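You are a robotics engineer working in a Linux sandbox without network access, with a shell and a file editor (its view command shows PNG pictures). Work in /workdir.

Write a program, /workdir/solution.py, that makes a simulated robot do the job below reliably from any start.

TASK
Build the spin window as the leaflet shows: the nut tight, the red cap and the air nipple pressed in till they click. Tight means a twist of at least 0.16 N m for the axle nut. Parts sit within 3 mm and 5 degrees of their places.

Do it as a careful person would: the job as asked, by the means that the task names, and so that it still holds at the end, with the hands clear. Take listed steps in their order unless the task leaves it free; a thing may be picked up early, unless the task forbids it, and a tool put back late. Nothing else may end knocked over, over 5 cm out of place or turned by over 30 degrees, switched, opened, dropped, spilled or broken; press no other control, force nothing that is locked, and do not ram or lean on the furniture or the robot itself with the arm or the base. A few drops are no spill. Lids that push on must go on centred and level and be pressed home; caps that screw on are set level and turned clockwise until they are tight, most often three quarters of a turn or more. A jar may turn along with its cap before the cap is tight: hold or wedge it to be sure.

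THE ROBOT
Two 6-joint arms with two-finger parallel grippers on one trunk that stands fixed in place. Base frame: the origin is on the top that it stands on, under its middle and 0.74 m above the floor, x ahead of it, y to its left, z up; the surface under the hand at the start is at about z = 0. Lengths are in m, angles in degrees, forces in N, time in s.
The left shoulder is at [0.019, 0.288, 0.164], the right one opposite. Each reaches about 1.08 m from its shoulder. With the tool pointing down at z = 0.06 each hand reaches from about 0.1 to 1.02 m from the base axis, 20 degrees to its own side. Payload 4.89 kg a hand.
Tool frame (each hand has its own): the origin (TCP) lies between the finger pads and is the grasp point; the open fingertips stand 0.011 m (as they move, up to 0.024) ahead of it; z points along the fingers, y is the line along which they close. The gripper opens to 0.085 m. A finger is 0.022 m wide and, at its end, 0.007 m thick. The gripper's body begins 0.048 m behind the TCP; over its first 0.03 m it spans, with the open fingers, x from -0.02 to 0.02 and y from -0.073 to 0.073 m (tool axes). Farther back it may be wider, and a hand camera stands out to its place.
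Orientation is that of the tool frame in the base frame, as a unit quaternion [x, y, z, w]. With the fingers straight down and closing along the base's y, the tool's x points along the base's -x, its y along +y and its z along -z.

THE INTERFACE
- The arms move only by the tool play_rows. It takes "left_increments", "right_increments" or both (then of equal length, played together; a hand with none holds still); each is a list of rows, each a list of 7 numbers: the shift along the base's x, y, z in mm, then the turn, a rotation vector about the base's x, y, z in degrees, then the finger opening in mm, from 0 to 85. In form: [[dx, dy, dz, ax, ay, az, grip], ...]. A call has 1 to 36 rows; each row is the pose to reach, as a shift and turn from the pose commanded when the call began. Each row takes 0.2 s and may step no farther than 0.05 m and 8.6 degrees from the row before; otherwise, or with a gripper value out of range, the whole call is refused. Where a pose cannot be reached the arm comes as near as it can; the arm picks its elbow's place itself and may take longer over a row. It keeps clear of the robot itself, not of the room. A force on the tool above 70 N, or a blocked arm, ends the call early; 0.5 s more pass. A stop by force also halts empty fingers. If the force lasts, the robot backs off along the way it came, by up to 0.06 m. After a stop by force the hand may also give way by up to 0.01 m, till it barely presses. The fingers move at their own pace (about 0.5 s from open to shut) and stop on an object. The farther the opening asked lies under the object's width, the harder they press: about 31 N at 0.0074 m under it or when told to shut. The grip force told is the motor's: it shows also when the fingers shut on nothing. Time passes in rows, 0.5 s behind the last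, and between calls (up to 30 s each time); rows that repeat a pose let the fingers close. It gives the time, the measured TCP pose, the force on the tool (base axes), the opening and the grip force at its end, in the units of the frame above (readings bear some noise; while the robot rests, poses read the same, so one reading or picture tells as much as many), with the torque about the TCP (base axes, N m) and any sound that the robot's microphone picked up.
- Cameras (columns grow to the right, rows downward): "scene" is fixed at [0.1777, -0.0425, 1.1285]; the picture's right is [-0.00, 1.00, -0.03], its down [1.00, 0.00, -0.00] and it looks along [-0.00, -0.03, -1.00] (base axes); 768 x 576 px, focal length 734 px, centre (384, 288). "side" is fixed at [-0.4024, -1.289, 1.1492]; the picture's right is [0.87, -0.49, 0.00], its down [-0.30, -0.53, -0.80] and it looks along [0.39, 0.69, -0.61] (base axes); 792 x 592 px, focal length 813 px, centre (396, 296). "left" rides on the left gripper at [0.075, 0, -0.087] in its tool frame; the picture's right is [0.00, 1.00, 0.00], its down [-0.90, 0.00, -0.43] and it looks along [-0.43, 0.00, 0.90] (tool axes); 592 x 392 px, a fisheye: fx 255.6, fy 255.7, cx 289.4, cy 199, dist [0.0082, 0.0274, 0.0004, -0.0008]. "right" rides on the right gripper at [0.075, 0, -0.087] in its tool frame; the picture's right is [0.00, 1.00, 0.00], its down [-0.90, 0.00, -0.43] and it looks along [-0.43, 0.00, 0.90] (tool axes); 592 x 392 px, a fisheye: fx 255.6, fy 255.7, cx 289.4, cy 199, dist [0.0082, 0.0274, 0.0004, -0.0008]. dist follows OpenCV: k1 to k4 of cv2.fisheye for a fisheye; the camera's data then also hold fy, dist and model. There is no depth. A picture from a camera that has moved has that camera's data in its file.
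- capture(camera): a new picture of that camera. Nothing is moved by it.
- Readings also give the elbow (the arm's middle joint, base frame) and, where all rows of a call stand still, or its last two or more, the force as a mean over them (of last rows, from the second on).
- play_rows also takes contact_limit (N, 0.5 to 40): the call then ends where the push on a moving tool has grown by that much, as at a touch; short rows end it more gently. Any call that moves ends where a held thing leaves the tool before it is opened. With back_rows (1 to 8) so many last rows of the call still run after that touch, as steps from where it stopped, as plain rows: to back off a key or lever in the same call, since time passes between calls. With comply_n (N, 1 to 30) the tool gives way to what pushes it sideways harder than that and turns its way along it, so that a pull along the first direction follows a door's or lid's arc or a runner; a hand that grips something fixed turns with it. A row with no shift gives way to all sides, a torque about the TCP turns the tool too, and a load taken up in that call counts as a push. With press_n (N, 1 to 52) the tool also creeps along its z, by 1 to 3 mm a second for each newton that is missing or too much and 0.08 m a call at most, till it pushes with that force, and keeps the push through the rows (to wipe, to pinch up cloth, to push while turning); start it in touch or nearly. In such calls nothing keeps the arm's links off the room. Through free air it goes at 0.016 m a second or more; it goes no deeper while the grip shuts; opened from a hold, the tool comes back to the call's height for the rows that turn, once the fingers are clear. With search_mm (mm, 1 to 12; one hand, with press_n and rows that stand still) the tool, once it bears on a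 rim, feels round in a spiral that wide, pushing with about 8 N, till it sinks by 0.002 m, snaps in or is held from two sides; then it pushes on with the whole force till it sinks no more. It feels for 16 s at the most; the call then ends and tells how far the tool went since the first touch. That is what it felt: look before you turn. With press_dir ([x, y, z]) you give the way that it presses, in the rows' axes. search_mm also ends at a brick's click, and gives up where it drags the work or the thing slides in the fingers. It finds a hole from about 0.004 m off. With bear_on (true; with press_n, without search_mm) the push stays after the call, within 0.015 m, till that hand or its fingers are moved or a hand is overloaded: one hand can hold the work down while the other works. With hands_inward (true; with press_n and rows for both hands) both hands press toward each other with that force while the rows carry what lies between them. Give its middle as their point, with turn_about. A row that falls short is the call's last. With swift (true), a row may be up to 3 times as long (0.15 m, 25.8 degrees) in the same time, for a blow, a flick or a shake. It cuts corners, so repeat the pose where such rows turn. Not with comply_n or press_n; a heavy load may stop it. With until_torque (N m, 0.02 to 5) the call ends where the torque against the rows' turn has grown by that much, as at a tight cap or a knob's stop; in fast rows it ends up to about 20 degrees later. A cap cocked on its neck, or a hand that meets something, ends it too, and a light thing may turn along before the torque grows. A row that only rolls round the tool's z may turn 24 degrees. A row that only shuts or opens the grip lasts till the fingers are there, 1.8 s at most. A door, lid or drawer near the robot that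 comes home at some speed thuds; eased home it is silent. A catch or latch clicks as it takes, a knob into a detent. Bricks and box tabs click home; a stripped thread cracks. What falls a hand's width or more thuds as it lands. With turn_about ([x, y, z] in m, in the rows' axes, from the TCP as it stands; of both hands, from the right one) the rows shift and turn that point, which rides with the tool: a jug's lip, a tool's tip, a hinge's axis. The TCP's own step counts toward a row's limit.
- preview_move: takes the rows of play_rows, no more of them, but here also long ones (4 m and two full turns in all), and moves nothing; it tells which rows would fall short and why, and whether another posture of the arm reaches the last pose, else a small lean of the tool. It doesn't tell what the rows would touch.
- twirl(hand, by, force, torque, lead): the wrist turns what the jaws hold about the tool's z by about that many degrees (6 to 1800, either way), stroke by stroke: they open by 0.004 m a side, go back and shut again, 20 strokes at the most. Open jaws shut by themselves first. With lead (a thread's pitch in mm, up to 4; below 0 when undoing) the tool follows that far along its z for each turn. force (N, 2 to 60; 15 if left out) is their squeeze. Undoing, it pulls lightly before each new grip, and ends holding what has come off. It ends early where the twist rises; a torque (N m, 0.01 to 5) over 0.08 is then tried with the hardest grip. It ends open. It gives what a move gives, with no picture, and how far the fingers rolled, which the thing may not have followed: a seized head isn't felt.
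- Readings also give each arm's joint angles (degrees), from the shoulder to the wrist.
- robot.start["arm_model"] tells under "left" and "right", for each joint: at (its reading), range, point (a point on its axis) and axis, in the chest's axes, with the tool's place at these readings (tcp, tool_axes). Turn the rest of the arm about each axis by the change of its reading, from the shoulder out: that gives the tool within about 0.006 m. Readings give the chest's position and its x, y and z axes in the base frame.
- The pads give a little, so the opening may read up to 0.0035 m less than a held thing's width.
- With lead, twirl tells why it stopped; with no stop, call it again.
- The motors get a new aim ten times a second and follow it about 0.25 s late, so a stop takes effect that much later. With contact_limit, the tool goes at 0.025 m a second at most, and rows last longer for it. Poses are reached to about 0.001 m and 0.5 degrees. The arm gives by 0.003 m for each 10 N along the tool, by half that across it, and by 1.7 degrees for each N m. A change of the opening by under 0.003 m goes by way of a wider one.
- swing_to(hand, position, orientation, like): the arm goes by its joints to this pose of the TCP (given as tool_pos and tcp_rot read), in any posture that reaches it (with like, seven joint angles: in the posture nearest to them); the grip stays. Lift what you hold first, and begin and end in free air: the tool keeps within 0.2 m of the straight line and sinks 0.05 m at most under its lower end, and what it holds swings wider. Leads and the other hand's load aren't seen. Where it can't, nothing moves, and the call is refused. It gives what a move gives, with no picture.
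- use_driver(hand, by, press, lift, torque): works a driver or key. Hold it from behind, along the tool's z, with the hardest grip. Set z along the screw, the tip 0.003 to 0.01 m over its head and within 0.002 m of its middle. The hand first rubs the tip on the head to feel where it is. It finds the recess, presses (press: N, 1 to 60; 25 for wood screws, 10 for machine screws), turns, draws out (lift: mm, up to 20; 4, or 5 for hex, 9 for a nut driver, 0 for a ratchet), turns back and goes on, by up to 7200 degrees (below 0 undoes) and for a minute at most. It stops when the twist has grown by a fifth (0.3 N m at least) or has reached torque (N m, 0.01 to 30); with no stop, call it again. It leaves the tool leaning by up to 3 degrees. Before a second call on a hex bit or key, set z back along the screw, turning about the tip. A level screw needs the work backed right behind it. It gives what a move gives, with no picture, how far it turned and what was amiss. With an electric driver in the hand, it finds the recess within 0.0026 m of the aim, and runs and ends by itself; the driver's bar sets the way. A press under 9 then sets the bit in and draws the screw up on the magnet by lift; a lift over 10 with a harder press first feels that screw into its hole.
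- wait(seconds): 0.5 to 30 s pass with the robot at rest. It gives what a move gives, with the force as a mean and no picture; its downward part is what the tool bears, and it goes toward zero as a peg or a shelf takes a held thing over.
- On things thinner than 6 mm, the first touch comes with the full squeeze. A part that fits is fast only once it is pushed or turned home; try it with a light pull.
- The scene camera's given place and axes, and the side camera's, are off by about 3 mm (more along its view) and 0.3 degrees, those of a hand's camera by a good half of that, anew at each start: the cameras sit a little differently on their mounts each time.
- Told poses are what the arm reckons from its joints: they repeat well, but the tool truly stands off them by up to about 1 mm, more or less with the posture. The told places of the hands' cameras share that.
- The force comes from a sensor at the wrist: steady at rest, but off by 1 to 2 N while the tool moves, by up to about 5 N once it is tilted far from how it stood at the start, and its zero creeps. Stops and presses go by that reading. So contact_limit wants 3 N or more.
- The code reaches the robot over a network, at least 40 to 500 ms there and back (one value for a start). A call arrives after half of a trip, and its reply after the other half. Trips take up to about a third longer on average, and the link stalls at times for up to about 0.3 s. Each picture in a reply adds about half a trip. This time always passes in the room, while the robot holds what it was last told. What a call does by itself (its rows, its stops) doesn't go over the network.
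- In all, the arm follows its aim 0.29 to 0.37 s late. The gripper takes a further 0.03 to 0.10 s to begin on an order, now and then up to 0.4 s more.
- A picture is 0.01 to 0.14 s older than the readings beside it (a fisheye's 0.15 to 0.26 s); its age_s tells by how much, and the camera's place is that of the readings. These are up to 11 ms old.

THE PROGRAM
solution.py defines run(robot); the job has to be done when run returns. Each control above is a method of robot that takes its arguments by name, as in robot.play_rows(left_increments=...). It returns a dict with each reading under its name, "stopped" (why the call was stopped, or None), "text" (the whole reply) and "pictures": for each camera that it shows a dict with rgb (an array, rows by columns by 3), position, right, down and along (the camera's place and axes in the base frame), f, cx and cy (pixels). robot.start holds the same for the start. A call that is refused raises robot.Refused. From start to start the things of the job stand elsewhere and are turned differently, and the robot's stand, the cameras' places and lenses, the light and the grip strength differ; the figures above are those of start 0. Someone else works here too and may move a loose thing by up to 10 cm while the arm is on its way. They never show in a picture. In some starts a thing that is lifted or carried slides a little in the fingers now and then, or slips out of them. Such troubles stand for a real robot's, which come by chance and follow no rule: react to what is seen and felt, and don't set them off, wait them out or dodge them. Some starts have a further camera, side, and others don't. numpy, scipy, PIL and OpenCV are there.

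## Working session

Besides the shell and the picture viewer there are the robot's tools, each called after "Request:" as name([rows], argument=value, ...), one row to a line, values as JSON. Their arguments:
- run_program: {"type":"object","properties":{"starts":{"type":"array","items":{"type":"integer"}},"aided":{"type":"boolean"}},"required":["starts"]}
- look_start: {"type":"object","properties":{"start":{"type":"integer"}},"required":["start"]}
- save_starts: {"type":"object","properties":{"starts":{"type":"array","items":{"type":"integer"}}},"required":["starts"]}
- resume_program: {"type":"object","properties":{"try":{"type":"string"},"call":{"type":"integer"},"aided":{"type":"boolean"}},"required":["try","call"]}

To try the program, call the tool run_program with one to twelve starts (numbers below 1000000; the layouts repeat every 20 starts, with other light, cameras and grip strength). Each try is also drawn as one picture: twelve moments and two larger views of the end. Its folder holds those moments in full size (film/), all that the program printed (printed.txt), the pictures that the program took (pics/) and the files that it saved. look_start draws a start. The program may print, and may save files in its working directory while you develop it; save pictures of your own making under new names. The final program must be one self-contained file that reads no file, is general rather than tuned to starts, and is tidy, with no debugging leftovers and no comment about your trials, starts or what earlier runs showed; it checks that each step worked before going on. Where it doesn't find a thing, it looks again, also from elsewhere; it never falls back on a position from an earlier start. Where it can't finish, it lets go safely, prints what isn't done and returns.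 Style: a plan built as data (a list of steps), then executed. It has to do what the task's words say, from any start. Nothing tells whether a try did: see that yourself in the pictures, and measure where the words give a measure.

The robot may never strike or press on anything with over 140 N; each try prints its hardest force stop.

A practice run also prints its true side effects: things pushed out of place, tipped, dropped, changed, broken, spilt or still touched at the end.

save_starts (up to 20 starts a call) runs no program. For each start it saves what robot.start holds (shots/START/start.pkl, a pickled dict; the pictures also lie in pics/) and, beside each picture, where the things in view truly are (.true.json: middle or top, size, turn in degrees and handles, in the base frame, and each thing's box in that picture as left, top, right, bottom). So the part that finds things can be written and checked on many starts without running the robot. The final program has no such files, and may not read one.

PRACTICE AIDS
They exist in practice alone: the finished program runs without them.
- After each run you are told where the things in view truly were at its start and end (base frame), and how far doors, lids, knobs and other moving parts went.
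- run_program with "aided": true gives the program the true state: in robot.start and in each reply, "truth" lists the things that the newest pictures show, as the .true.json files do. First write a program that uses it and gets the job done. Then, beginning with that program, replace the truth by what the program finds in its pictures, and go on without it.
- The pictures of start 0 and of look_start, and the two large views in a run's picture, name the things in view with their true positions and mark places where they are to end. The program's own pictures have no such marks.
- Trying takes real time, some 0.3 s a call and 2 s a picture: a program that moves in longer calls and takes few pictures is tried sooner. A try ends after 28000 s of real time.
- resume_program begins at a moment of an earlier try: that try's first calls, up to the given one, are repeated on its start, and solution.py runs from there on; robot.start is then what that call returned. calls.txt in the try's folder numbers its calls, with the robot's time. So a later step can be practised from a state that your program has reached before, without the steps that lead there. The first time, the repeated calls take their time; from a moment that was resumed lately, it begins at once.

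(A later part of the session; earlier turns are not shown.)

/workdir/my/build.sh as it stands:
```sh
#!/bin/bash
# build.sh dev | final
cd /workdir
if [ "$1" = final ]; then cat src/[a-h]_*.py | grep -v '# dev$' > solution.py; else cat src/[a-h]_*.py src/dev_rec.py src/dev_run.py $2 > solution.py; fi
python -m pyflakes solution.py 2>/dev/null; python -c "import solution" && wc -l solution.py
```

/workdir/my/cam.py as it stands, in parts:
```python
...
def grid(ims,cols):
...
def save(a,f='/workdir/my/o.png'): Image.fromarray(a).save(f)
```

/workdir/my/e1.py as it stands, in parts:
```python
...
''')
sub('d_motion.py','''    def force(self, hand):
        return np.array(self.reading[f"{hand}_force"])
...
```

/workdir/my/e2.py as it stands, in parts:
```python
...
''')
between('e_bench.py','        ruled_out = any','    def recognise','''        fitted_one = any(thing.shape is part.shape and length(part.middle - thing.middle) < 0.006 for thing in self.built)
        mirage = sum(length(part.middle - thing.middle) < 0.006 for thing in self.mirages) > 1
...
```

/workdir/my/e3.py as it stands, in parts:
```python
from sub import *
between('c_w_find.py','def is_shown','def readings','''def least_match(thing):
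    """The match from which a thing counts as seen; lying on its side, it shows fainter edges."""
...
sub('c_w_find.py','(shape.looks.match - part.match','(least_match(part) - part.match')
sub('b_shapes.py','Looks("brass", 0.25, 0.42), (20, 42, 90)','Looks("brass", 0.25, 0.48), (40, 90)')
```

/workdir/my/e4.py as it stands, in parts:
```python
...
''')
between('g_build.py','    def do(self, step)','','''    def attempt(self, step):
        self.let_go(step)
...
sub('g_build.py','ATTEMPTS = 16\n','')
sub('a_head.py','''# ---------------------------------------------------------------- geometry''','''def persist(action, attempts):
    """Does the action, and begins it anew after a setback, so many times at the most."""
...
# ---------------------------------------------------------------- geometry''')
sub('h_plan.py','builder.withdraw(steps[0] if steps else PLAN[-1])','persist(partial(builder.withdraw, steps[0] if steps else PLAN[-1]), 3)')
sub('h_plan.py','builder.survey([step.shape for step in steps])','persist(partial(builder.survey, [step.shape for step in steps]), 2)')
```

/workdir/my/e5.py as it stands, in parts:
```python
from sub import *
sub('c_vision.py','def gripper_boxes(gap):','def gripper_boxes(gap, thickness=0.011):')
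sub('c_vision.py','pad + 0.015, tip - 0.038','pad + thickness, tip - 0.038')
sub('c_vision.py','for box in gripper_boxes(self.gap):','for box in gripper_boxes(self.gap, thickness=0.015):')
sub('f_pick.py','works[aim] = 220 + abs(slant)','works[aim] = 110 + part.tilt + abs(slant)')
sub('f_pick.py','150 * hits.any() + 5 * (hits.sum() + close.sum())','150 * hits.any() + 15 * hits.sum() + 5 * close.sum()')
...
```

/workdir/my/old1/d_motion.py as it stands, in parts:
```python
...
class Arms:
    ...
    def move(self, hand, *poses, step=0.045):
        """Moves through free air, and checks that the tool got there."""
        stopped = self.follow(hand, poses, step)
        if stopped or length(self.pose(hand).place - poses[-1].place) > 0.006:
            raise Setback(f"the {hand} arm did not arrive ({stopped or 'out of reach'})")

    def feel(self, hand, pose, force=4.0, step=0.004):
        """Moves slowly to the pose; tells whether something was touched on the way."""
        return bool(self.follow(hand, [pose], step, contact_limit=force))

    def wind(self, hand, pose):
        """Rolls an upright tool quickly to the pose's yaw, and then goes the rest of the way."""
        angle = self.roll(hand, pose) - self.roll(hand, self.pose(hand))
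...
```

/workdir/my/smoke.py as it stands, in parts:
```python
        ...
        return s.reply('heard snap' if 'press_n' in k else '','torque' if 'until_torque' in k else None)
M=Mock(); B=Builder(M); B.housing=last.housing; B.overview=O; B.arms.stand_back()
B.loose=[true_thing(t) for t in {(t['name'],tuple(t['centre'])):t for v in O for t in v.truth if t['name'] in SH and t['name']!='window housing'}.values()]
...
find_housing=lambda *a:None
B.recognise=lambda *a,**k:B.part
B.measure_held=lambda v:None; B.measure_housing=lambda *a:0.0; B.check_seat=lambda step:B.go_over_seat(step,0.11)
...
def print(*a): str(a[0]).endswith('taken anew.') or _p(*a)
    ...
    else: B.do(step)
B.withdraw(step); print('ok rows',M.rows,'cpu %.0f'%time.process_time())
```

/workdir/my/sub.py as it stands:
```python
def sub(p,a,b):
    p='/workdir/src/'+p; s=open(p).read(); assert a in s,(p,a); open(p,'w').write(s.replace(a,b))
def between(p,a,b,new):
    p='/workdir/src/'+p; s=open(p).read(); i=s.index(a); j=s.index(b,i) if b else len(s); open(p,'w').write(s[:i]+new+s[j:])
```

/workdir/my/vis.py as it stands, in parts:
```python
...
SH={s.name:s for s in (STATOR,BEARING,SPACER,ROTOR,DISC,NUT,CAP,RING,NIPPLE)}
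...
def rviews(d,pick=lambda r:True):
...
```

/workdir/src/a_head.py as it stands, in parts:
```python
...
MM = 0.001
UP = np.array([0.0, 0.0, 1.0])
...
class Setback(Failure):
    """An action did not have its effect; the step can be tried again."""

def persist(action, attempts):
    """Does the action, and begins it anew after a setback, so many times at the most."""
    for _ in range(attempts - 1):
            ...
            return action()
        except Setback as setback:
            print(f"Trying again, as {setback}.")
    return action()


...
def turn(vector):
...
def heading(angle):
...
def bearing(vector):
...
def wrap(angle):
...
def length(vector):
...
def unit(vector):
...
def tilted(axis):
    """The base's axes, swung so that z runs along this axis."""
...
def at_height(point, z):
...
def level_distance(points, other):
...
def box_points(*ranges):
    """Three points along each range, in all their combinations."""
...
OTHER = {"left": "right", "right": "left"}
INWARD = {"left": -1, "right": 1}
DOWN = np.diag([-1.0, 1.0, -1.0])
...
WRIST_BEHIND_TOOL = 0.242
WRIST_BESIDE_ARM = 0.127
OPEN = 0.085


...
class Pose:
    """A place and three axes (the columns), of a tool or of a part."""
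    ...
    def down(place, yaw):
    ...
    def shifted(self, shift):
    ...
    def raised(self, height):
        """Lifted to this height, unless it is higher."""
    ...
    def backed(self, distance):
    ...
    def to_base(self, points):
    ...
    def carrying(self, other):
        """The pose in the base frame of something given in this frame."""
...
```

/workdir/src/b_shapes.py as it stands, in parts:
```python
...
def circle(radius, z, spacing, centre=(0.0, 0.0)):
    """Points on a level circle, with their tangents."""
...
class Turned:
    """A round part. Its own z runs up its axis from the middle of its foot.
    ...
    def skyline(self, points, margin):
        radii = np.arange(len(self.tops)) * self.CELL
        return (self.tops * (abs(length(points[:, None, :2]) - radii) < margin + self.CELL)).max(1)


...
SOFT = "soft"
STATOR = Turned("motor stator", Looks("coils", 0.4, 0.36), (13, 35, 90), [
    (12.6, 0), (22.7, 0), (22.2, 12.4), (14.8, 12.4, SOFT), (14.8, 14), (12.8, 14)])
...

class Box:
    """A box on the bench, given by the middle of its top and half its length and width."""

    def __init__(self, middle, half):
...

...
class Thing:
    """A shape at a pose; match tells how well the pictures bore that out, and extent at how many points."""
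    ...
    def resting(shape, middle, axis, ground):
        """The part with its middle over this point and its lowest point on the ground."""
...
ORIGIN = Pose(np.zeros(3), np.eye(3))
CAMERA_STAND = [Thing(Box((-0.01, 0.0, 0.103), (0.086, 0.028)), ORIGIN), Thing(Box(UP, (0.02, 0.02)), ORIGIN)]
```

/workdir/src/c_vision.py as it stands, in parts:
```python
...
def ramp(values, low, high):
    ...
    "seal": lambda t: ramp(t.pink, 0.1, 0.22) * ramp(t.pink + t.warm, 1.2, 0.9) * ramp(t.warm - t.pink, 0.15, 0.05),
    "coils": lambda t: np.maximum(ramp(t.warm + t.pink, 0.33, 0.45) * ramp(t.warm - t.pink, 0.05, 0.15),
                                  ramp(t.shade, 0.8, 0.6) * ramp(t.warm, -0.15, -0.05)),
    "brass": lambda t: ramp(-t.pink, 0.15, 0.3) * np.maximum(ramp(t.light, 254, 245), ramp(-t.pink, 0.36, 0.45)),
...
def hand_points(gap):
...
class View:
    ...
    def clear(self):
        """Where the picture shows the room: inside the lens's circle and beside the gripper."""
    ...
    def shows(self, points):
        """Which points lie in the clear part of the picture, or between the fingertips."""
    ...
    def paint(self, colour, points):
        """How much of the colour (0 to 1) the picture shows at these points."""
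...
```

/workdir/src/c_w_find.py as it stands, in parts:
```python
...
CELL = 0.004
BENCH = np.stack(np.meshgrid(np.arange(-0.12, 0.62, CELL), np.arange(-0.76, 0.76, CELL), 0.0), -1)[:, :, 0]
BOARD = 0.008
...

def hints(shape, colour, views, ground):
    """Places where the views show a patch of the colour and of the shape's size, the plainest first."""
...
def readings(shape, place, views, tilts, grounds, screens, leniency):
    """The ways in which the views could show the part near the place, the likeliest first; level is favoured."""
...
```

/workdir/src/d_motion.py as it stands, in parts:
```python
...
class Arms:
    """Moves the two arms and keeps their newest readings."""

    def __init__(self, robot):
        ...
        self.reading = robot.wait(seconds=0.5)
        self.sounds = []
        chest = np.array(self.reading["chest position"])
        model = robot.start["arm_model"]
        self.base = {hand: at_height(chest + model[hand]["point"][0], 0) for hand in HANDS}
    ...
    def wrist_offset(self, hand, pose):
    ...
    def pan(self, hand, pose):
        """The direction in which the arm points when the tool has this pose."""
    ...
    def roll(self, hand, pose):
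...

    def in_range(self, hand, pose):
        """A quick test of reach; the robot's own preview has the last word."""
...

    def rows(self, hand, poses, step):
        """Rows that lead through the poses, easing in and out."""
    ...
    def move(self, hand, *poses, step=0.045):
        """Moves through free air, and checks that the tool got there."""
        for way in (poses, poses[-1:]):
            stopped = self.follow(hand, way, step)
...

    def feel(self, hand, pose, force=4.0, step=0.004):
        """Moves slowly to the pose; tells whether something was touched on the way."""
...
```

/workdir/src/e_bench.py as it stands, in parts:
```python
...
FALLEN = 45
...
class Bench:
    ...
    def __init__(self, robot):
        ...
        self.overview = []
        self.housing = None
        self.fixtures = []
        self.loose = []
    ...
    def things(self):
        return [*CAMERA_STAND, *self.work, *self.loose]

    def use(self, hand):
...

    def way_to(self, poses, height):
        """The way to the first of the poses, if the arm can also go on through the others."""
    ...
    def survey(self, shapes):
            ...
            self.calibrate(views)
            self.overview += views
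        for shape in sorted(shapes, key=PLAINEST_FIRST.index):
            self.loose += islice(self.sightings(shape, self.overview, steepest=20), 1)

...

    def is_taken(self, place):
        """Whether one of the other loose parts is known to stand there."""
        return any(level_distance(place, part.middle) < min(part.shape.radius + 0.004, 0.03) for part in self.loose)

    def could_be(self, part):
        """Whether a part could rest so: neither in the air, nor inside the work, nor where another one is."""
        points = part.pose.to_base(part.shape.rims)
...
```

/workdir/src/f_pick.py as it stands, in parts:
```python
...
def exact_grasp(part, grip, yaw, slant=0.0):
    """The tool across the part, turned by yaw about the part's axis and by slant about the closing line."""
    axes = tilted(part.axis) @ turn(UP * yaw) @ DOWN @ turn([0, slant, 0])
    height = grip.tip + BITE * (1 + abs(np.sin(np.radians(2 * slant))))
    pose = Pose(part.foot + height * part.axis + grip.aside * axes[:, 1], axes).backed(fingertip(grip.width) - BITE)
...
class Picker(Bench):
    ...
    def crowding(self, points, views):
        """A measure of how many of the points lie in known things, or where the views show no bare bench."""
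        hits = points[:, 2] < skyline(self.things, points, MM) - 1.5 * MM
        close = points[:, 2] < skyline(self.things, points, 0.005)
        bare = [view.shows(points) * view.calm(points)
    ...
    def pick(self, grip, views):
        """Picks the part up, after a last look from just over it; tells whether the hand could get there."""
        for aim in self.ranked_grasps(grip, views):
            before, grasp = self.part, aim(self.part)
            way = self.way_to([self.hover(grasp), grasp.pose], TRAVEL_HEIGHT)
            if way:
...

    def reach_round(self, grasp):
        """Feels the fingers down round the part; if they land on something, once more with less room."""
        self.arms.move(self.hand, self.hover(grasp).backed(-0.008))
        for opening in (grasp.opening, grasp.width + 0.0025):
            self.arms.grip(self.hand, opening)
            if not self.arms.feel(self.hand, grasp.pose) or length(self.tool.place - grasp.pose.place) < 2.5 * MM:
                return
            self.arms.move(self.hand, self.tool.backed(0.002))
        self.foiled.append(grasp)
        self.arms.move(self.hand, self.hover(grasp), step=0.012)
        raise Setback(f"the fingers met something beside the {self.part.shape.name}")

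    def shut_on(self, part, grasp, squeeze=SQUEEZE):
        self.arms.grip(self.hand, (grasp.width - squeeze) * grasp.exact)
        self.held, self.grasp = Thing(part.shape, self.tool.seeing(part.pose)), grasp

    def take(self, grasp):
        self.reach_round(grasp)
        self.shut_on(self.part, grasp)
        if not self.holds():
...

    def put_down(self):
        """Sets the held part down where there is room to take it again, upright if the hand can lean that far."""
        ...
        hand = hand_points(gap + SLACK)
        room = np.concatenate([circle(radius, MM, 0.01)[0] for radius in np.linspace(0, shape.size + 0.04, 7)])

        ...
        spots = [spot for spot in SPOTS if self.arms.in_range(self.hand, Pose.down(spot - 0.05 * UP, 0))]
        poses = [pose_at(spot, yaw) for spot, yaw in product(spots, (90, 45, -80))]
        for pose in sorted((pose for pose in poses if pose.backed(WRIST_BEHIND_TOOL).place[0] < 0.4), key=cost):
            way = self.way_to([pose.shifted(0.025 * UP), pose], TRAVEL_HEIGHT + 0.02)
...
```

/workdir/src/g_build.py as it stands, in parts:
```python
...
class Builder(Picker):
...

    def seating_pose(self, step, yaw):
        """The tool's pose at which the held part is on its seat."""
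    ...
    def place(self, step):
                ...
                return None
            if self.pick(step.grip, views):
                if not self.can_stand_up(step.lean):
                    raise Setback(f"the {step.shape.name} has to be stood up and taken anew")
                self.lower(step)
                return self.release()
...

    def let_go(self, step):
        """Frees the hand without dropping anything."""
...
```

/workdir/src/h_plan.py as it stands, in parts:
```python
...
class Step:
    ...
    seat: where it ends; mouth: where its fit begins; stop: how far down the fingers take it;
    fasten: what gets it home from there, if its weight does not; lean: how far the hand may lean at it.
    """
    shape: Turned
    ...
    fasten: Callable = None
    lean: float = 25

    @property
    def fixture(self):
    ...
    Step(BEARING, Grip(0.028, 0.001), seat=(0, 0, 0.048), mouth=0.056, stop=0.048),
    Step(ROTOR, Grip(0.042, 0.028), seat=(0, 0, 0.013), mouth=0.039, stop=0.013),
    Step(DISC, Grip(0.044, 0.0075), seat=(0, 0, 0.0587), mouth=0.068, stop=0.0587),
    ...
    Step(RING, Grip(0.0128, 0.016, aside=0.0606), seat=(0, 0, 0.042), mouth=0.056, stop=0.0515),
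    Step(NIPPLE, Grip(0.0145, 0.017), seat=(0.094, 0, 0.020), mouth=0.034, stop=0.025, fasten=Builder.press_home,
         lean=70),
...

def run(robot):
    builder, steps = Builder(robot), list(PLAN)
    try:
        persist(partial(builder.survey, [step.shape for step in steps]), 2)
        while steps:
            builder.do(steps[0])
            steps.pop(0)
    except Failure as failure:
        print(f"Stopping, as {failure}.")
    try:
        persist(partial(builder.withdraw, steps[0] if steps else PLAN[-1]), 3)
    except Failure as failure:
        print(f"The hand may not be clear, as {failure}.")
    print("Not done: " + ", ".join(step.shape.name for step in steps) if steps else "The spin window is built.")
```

```bash
cd /workdir/my; cat > e6.py <<'E'
from sub import *
# relapse
sub('a_head.py','''def persist(action, attempts):
    """Does the action, and begins it anew after a setback, so many times at the most."""''','''class Relapse(Failure):
    """A part that was fitted has come off again; the plan has to go back a step."""


def persist(action, attempts, trouble=Setback):
    """Does the action, and begins it anew after this kind of trouble, so many times at the most."""''')
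sub('a_head.py','''        except Setback as setback:
            print(f"Trying again, as {setback}.")''','''        except trouble as reason:
            print(f"Trying again, as {reason}.")''')
sub('a_head.py','WRIST_BESIDE_ARM = 0.127\n','WRIST_BESIDE_ARM = 0.127\nWRIST_LINK = 0.1\n')
between('b_shapes.py','        radii = np.arange(len(self.tops))','\n\nFLOOR','''        cells = int(margin / self.CELL) + 1
        tops = ndimage.maximum_filter1d(np.pad(self.tops, (0, cells)), 2 * cells + 1)
        return tops.take(np.round(length(points[:, :2]) / self.CELL).astype(int), mode="clip")
''')
sub('b_shapes.py','''

class Box:''','''ARM_FOOT = Turned("arm's foot", None, (), [(0, 0), (90, 0), (90, 250), (0, 250)])


class Box:''')
sub('b_shapes.py','(13, 35, 90), [','(13, 35, 90, 160, 180), [')
sub('c_vision.py','''    "coils": lambda t: np.maximum(ramp(t.warm + t.pink, 0.33, 0.45) * ramp(t.warm - t.pink, 0.05, 0.15),
                                  ramp(t.shade, 0.8, 0.6) * ramp(t.warm, -0.15, -0.05)),''','''    "motor": lambda t: np.max([ramp(t.warm + t.pink, 0.33, 0.45) * ramp(t.warm - t.pink, 0.05, 0.15),
                               ramp(t.shade, 0.8, 0.6) * ramp(t.warm, -0.15, -0.05),
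                               ramp(-t.pink, 0.35, 0.5) * ramp(abs(t.warm), 0.2, 0.12)], 0),''')
sub('b_shapes.py','"coils"','"motor"')
# relief
sub('c_w_find.py','np.arange(-0.12, 0.62, CELL)','np.arange(-0.12, 0.66, CELL)')
sub('c_w_find.py','''def hints(shape''','''class Relief:
    """What else covers the bench: the boards, and at the back the leaflet and other big things, which rise steeply."""

    def __init__(self, views):
        wood, board = (np.max([view.shows(BENCH) * view.paint(colour, BENCH) for view in views], 0) > 0.5
                       for colour in ("wood", "board"))
        covered = ndimage.grey_opening(~ndimage.grey_opening(wood, 4), 13)
        back = ndimage.binary_propagation(covered & (BENCH[..., 0] > 0.6), mask=covered & (BENCH[..., 0] > 0.43))
        self.heights = np.minimum(1.5 * CELL * back.cumsum(1), 0.27)
        self.heights = np.maximum(self.heights, BOARD * ndimage.grey_opening(covered & board, 3))

    def skyline(self, points, margin):
        near = points[:, None] + box_points((-margin, margin), (-margin, margin), (0, 0))
        columns, rows, _ = np.round((near - BENCH[0, 0]) / CELL).astype(int).T
        return self.heights.take(np.ravel_multi_index((rows, columns), self.heights.shape, mode="clip")).max(0)


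def hints(shape''')
sub('e_bench.py','''        self.housing = None
''','''        self.furniture = CAMERA_STAND + [Thing(ARM_FOOT, ORIGIN.shifted(base)) for base in self.arms.base.values()]
        self.relief = None
        self.housing = None
''')
sub('e_bench.py','''        return [*CAMERA_STAND, *self.work, *self.loose]
''','''        return [*self.furniture, *self.work, *self.loose]

    @property
    def obstacles(self):
        return [self.relief, *self.things]
''')
between('e_bench.py','    def way_to','    def go(','''    def is_clear(self, pose):
        """Whether the hand keeps off the big things at the back."""
        points = pose.to_base(hand_points(OPEN / 2))
        return self.relief is None or np.all(points[:, 2] > self.relief.skyline(points, 0.01) - 0.02)

    def way_to(self, poses, height):
        """The way to the first of the poses, if the arm can also go on through the others."""
        way = self.arms.route(self.hand, self.tool, poses[0], height)
        whole = [*way, *poses[1:]]
        in_range = all(self.arms.in_range(self.hand, pose) for pose in poses)
        return way if in_range and all(map(self.is_clear, whole[1:])) and self.arms.can_follow(self.hand, whole) else None

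''')
sub('e_bench.py','''            self.overview += views
''','''            self.overview += views
        self.relief = Relief(self.overview)
''')
between('e_bench.py','    def is_taken','    def could_be','''    def is_taken(self, place):
        """Whether something else is known to stand there."""
        return (self.relief.skyline(place[None], 0)[0] > 0.02
                or any(level_distance(place, part.middle) < min(part.shape.radius + 0.004, 0.03) for part in self.loose))

''')
# arms
sub('d_motion.py','''    """Moves the two arms and keeps their newest readings."""
''','''    """Moves the two arms. Keeps their newest readings, the sounds heard and the poses that they failed to reach."""
''')
sub('d_motion.py','''        self.sounds = []
''','''        self.sounds = []
        self.dead_ends = []
''')
between('d_motion.py','    def in_range','    def rows(','''    def wrist_height(self, hand, pose):
        """The height of the lower of the two wrist joints."""
        link = WRIST_LINK * unit(np.cross(heading(self.pan(hand, pose) + 90), pose.axes[:, 2]))
        return pose.backed(WRIST_BEHIND_TOOL).place[2] + min(link[2], 0.0)

    def in_range(self, hand, pose):
        """A quick test of reach; the robot's own preview has the last word."""
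        behind_pole = pose.place[0] < 0.11 and pose.place[1] * INWARD[hand] > 0
        failed = any(length(pose.place - end.place) < 0.02 and abs(pose.axes - end.axes).max() < 0.3
                     for end in self.dead_ends)
        return (not behind_pole and not failed and length(self.within_reach(hand, pose).place - pose.place) < MM
                and abs(self.roll(hand, pose)) < 160 and self.wrist_height(hand, pose) > 0.135)

    def in_free_air(self, hand, pose):
        """The pose moved, if need be, so that the hand can turn clear of the pole and the feet of the arms."""
        pose = pose.shifted([max(0.0, min(0.14, 0.3 - abs(pose.place[1])) - pose.place[0]), 0, 0])
        for arm, room in ((OTHER[hand], 0.23), (hand, 0.26)):
            offset = self.wrist_offset(arm, pose)
            pose = pose.shifted(unit(offset) * max(0.0, room - length(offset)))
        return self.within_reach(hand, pose)

''')
between('d_motion.py','        for way in (poses, poses[-1:]):','    def feel','''        stopped = self.follow(hand, poses, step)
        if not stopped and 0.004 < length(self.pose(hand).place - poses[-1].place) < 0.03:
            stopped = self.follow(hand, poses[-1:], step)
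        if stopped and "left the tool" in stopped:
            raise Setback("the part slipped out of the fingers")
        if stopped or length(self.pose(hand).place - poses[-1].place) > 0.004:
            self.dead_ends.append(poses[-1])
            raise Setback(f"the {hand} arm did not arrive ({stopped or 'it fell short'})")

''')
# pick
sub('f_pick.py','''    axes = tilted(part.axis) @ turn(UP * yaw) @ DOWN @ turn([0, slant, 0])
''','''    upturned = part.tilt > 135
    axes = tilted(-part.axis if upturned else part.axis) @ turn(UP * yaw) @ DOWN @ turn([0, slant + 180 * upturned, 0])
''')
sub('f_pick.py','skyline(self.things, points, MM) - 1.5 * MM','skyline(self.obstacles, points, MM) - 1.5 * MM')
sub('f_pick.py','skyline(self.things, points, 0.005)','skyline(self.obstacles, points, 0.005)')
sub('f_pick.py','''        for aim in self.ranked_grasps(grip, views):''','''        for aim in self.ranked_grasps(grip, views)[:60]:''')
sub('f_pick.py','''            way = self.way_to([self.hover(grasp), grasp.pose], TRAVEL_HEIGHT)''','''            lifted = self.arms.within_reach(self.hand, grasp.pose.raised(TRAVEL_HEIGHT))
            way = self.way_to([self.hover(grasp), grasp.pose, lifted], TRAVEL_HEIGHT)''')
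between('f_pick.py','    def reach_round','    def shut_on','''    def reach_round(self, grasp):
        """Feels the fingers down round the part; if they land on something, once more with less room.

        Gives the grasp, which is a mere pinch where they stop short but still reach the part.
        """
        self.arms.move(self.hand, self.hover(grasp).backed(-0.008))
        if self.arms.feel(self.hand, grasp.pose) and length(self.tool.place - grasp.pose.place) > 2.5 * MM:
            self.arms.move(self.hand, self.tool.backed(0.002))
            self.arms.grip(self.hand, grasp.width + 0.003)
            self.arms.feel(self.hand, grasp.pose)
        if length(self.tool.place - grasp.pose.place) < 2.5 * MM:
            return grasp
        self.foiled.append(grasp)
        if len(self.foiled) > 1 and lowest_tip(self.tool, grasp.width) < self.part.top - BITE:
            return grasp._replace(exact=False)
        self.arms.move(self.hand, self.hover(grasp), step=0.012)
        raise Setback(f"the fingers met something beside the {self.part.shape.name}")

''')
sub('f_pick.py','''        self.reach_round(grasp)
        self.shut_on''','''        grasp = self.reach_round(grasp)
        self.shut_on''')
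sub('f_pick.py','''        room = np.concatenate([circle(radius, MM, 0.01)[0] for radius in np.linspace(0, shape.size + 0.04, 7)])''',
'''        room = np.concatenate([circle(radius, MM + BOARD * (radius > shape.size + 0.012), 0.01)[0]
                               for radius in np.linspace(0, shape.size + 0.04, 7)])''')
sub('f_pick.py','product(spots, (90, 45, -80))','product(spots, (135, 90, 45, 0))')
sub('f_pick.py','''        for pose in sorted((pose for pose in poses if pose.backed(WRIST_BEHIND_TOOL).place[0] < 0.4), key=cost):''',
'''        poses = [pose for pose in poses if pose.backed(WRIST_BEHIND_TOOL).place[0] < 0.4 and self.arms.in_range(self.hand, pose)]
        for pose in sorted(poses, key=cost)[:100]:''')
sub('h_plan.py','Grip(0.0145, 0.017)','Grip(0.0145, 0.013)')
# build
between('g_build.py','            if self.pick(step.grip, views):','                self.lower(step)','''            snagged = step.snags and level_distance(self.part.middle, self.housing.foot) < 0.05
            if step.snags and self.grasp and not snagged:
                self.check_last_part()
            if self.pick(step.grip, views):
                if snagged or not self.can_stand_up(step.lean):
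                    raise Setback(f"the {step.shape.name} has to be put down and taken anew")
''')
between('g_build.py','    def let_go','','''    def check_last_part(self):
        """Looks whether the part that was fitted last still sits; if not, its step is the next one again."""
        self.fixtures.pop()
        try:
            self.check_seat(self.steps_left[0])
        except Setback as setback:
            self.loose.append(self.part)
            raise Relapse(setback) from None
        self.fixtures.append(self.steps_left[0].fixture)

    def let_go(self):
        """Frees the hand without dropping anything."""
        if self.held and self.holds() and not self.is_placed(self.steps_left[0], self.carried):
            self.put_down()
        elif self.held:
            self.release()

    def attempt(self, step):
        self.let_go()
        self.place(step)
        if step.fasten:
            step.fasten(self, step)
        self.check_seat(step)

    def do(self, step):
        """Carries out a step of the plan; after a setback it looks how things stand and goes on from there."""
        self.seat, self.grasp, self.mirages, self.foiled = step.seat, None, [], []
        self.arms.sounds, self.arms.dead_ends = [], []
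        self.part = next((part for part in self.loose if part.shape is step.shape), None)
        self.part = self.part or persist(partial(self.search, step.shape), 3)
        self.loose = [part for part in self.loose if part is not self.part]
        persist(partial(self.attempt, step), 16)
        self.fixtures.append(step.fixture)

    def build(self):
        while self.steps_left:
            self.do(self.steps_left[0])

    def withdraw(self):
        """Lets go of what the hand may still hold, and lifts it clear."""
        self.let_go()
        self.arms.move(self.hand, self.arms.within_reach(self.hand, self.tool.raised(TRAVEL_HEIGHT)))
        self.arms.grip(self.hand, OPEN)
        self.go(self.arms.circling(self.hand, 0), SWEEP_HEIGHT)
''')
sub('g_build.py','''    def seating_pose(self''','''    def __init__(self, robot, plan):
        super().__init__(robot)
        self.plan = plan

    @property
    def steps_left(self):
        return self.plan[len(self.fixtures):]

    def seating_pose(self''')
sub('h_plan.py','''lean: how far the hand may lean at it.
''','''lean: how far the hand may lean at it;
    snags: whether, lifted off the work again, it can draw the part before it out.
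''')
sub('h_plan.py','    lean: float = 25\n','    lean: float = 25\n    snags: bool = False\n')
sub('h_plan.py','mouth=0.039, stop=0.013)','mouth=0.039, stop=0.013, snags=True)')
between('h_plan.py','def run(robot)','','''def run(robot):
    builder = Builder(robot, PLAN)
    try:
        persist(partial(builder.survey, [step.shape for step in PLAN]), 2)
        persist(builder.build, 3, Relapse)
    except Failure as failure:
        print(f"Stopping, as {failure}.")
    try:
        persist(builder.withdraw, 3)
    except Failure as failure:
        print(f"The hand may not be clear, as {failure}.")
    missing = ", ".join(step.shape.name for step in builder.steps_left)
    print(f"Not fitted: {missing}." if missing else "The spin window is built.")
''')
E
python e6.py
sed -i 's/B=Builder(M); /B=Builder(M,PLAN); B.relief=Relief(O); /; s/B.withdraw(step)/B.withdraw()/; s/^B.recognise=/B.check_last_part=lambda:None\nB.recognise=/' smoke.py
cat >> vis.py <<'E'
_REL={}
def bench(v,run=None):
    B=Builder.__new__(Builder); B.housing,B.fixtures,B.loose=v.housing,list(v.fixtures),list(v.loose); B.hand=v.hand; B.mirages=[]; B.seat=PLAN[min(len(v.fixtures),9)].seat; B.furniture=CAMERA_STAND; B.plan=PLAN; B.foiled=[]
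    if run and run not in _REL: _REL[run]=Relief(rviews(run,lambda r:r['tag']=='survey'))
    if not run: _REL[run]=Relief.__new__(Relief); _REL[run].heights=np.zeros(BENCH.shape[:2])
    B.relief=_REL[run]; return B
E
python smoke.py | grep -v "^Trying" | tail -16
cat > t24.py <<'E'
from vis import *
ims=[]
for d in sorted(glob.glob('/workdir/runs/01[56]_*')):
    V=rviews(d,lambda r:r['tag']=='survey'); R=Relief(V); h=R.heights
    im=np.dstack([h/0.27*255,(h>0)*90,(h==BOARD)*255]).astype(np.uint8).copy()
    for t in [t for v in V for t in v.truth if t['name'] in SH]: cv2.circle(im,(int((t['centre'][0]+.12)/CELL),int((t['centre'][1]+.76)/CELL)),3,(255,255,255),-1)
    im[:,-2:]=255; ims.append(im[20:-30,70:])
save(cv2.resize(grid(ims,12),None,fx=.8,fy=.8,interpolation=cv2.INTER_AREA))
E
python t24.py
```

```text
  take left stator mid [347. 221.  15.] tilt 0 lean 0 
  take left earing mid [299.  64.  18.] tilt 0 lean 0 
  take left spacer mid [369.   68.   22.9] tilt 90 lean 33 
  take left spacer mid [140. 100.   2.] tilt 0 lean 0 
  take left earing mid [296. 127.  18.] tilt 0 lean 0 
  take left rotor mid [214.  198.   24.2] tilt 102 lean 33 Traceback (most recent call last):
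  File "/workdir/my/smoke.py", line 42, in <module>
    else: B.do(step)
          ~~~~^^^^^^
  File "/workdir/src/g_build.py", line 212, in do
    persist(partial(self.attempt, step), 16)
    ~~~~~~~^^^^^^^^^^^^^^^^^^^^^^^^^^^^^^^^^
  File "/workdir/src/a_head.py", line 37, in persist
    return action()
  File "/workdir/src/g_build.py", line 199, in attempt
    self.let_go()
    ~~~~~~~~~~~^^
  File "/workdir/src/g_build.py", line 194, in let_go
    self.put_down()
    ~~~~~~~~~~~~~^^
  File "/workdir/src/f_pick.py", line 237, in put_down
    raise Failure(f"there is no room to put the {shape.name} down")
vis.Failure: there is no room to put the rotor down
```

View /workdir/my/o.png

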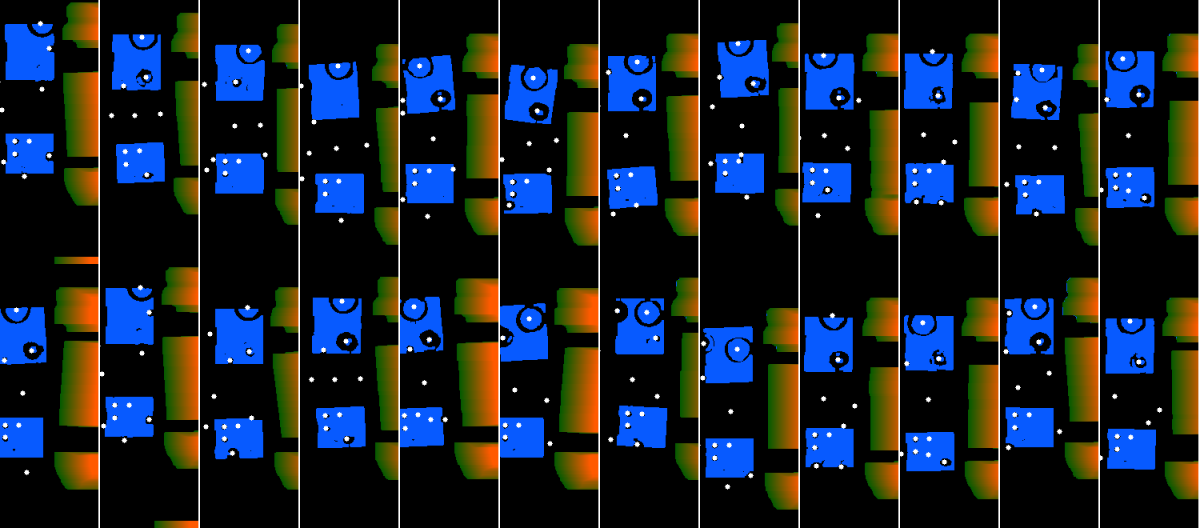

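```bash
cd /workdir/my; cat > e7.py <<'E'
from sub import *
between('d_motion.py','    def wrist_height','    def in_range','''    def wrist_joints(self, hand, pose):
        """The places of the three joints between the forearm and the hand."""
        across = heading(self.pan(hand, pose) + 90)
        last = pose.backed(WRIST_BEHIND_TOOL).place
        middle = last + WRIST_LINK * unit(np.cross(across, pose.axes[:, 2]))
        return np.array([last, middle, middle - WRIST_BESIDE_ARM * INWARD[hand] * across])

''')
sub('d_motion.py','self.wrist_height(hand, pose) > 0.135','self.wrist_joints(hand, pose)[:, 2].min() > 0.11')
between('f_pick.py','    def put_down','','''    def resting_poses(self):
        """Poses of the tool that set the held part on the bench, those with most room to take it again first."""
        shape, gap, lean = self.held.shape, self.arms.gap(self.hand), self.lean
        hand = hand_points(gap + SLACK)
        under_joint = box_points((-0.04, 0.04), (-0.04, 0.04), (-0.055, -0.055))
        room = np.concatenate([circle(radius, MM + BOARD * (radius > shape.size + 0.012), 0.01)[0]
                               for radius in np.linspace(0, shape.size + 0.04, 7)])

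        def pose_at(spot, yaw):
            axes = turn(UP * yaw * INWARD[self.hand]) @ DOWN @ turn([0, lean, 0])
            return Pose(Thing.resting(shape, spot, axes @ self.held.axis, 0).foot - axes @ self.held.foot, axes)

        def cost(pose):
            part = Thing(shape, pose.carrying(self.held.pose))
            again = exact_grasp(part, Grip(gap, 0.005), bearing(-part.axis), 57).pose if part.tilt > FALLEN else pose
            wrist = [joint + under_joint for joint in self.arms.wrist_joints(self.hand, pose)]
            points = np.concatenate([at_height(part.middle, 0) + room, pose.to_base(hand), again.to_base(hand), *wrist])
            effort = 50 * level_distance(pose.place, self.tool.place) + abs(wrap(pose.yaw - self.tool.yaw)) / 25
            return self.crowding(points, self.overview) + effort + 50 * (not self.arms.in_range(self.hand, again))

        spots = [spot for spot in SPOTS if self.arms.in_range(self.hand, Pose.down(spot - 0.05 * UP, 0))]
        poses = [pose_at(spot, yaw) for spot, yaw in product(spots, (135, 90, 45, 0, -80))]
        return sorted((pose for pose in poses if self.arms.in_range(self.hand, pose) and self.is_clear(pose)), key=cost)

    def put_down(self):
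        """Sets the held part down in the open, upright if the hand can lean that far, or else where it was."""
        for pose in [*self.resting_poses()[:100], self.grasp.pose]:
            way = self.way_to([pose.shifted(0.025 * UP), pose], TRAVEL_HEIGHT + 0.02)
            if way:
                self.arms.move(self.hand, *way, step=0.03)
                break
        self.arms.feel(self.hand, self.tool.shifted(-(self.carried.bottom + 0.004) * UP), step=0.003)
        self.release()
''')
E
python e7.py; python smoke.py | grep -v "^Trying" | tail -12;  python smoke.py 016_start118 1 | grep -v "^Trying" | tail -7; python smoke.py 016_start105 2 | tail -1
```

```text
  take left rotor mid [214.  198.   24.2] tilt 102 lean 33 
  take left rotor mid [140.  100.   23.4] tilt 0 lean 0 
  take left s disc mid [ 246. -446.   16.] tilt 0 lean 0 
  take right le nut mid [ 438. -312.   24.] tilt 180 lean 33 
  take right le nut mid [165.   75.   10.2] tilt 90 lean 33 
  take right le nut mid [140.   75.   11.7] tilt 0 lean 0 
  take right ub cap mid [ 148. -247.    9.] tilt 180 lean 33 
  take right ub cap mid [140.  100.   13.9] tilt 90 lean 33 
  take right ub cap mid [140.  75.   5.] tilt 0 lean 0 
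  take right d ring mid [ 395.  -437.    36.9] tilt 15 lean 15 
  take right nipple mid [445.  -19.    7.5] tilt 90 lean 33 
ok rows 2061 cpu 44
  take right ub cap mid [ 205. -436.   17.] tilt 180 lean 33 
  take right ub cap mid [140. 125.   5.] tilt 180 lean 33 
  take right ub cap mid [140.  125.   13.9] tilt 90 lean 33 
  take right ub cap mid [140. 125.   5.] tilt 0 lean 0 
  take right d ring mid [ 332.  -468.    36.9] tilt 15 lean 15 
  take right nipple mid [ 404.  -133.     7.5] tilt 90 lean 33 
ok rows 2110 cpu 54
ok rows 2754 cpu 78
```

```bash
cd /workdir; my/build.sh dev
```

```text
1752 solution.py
```

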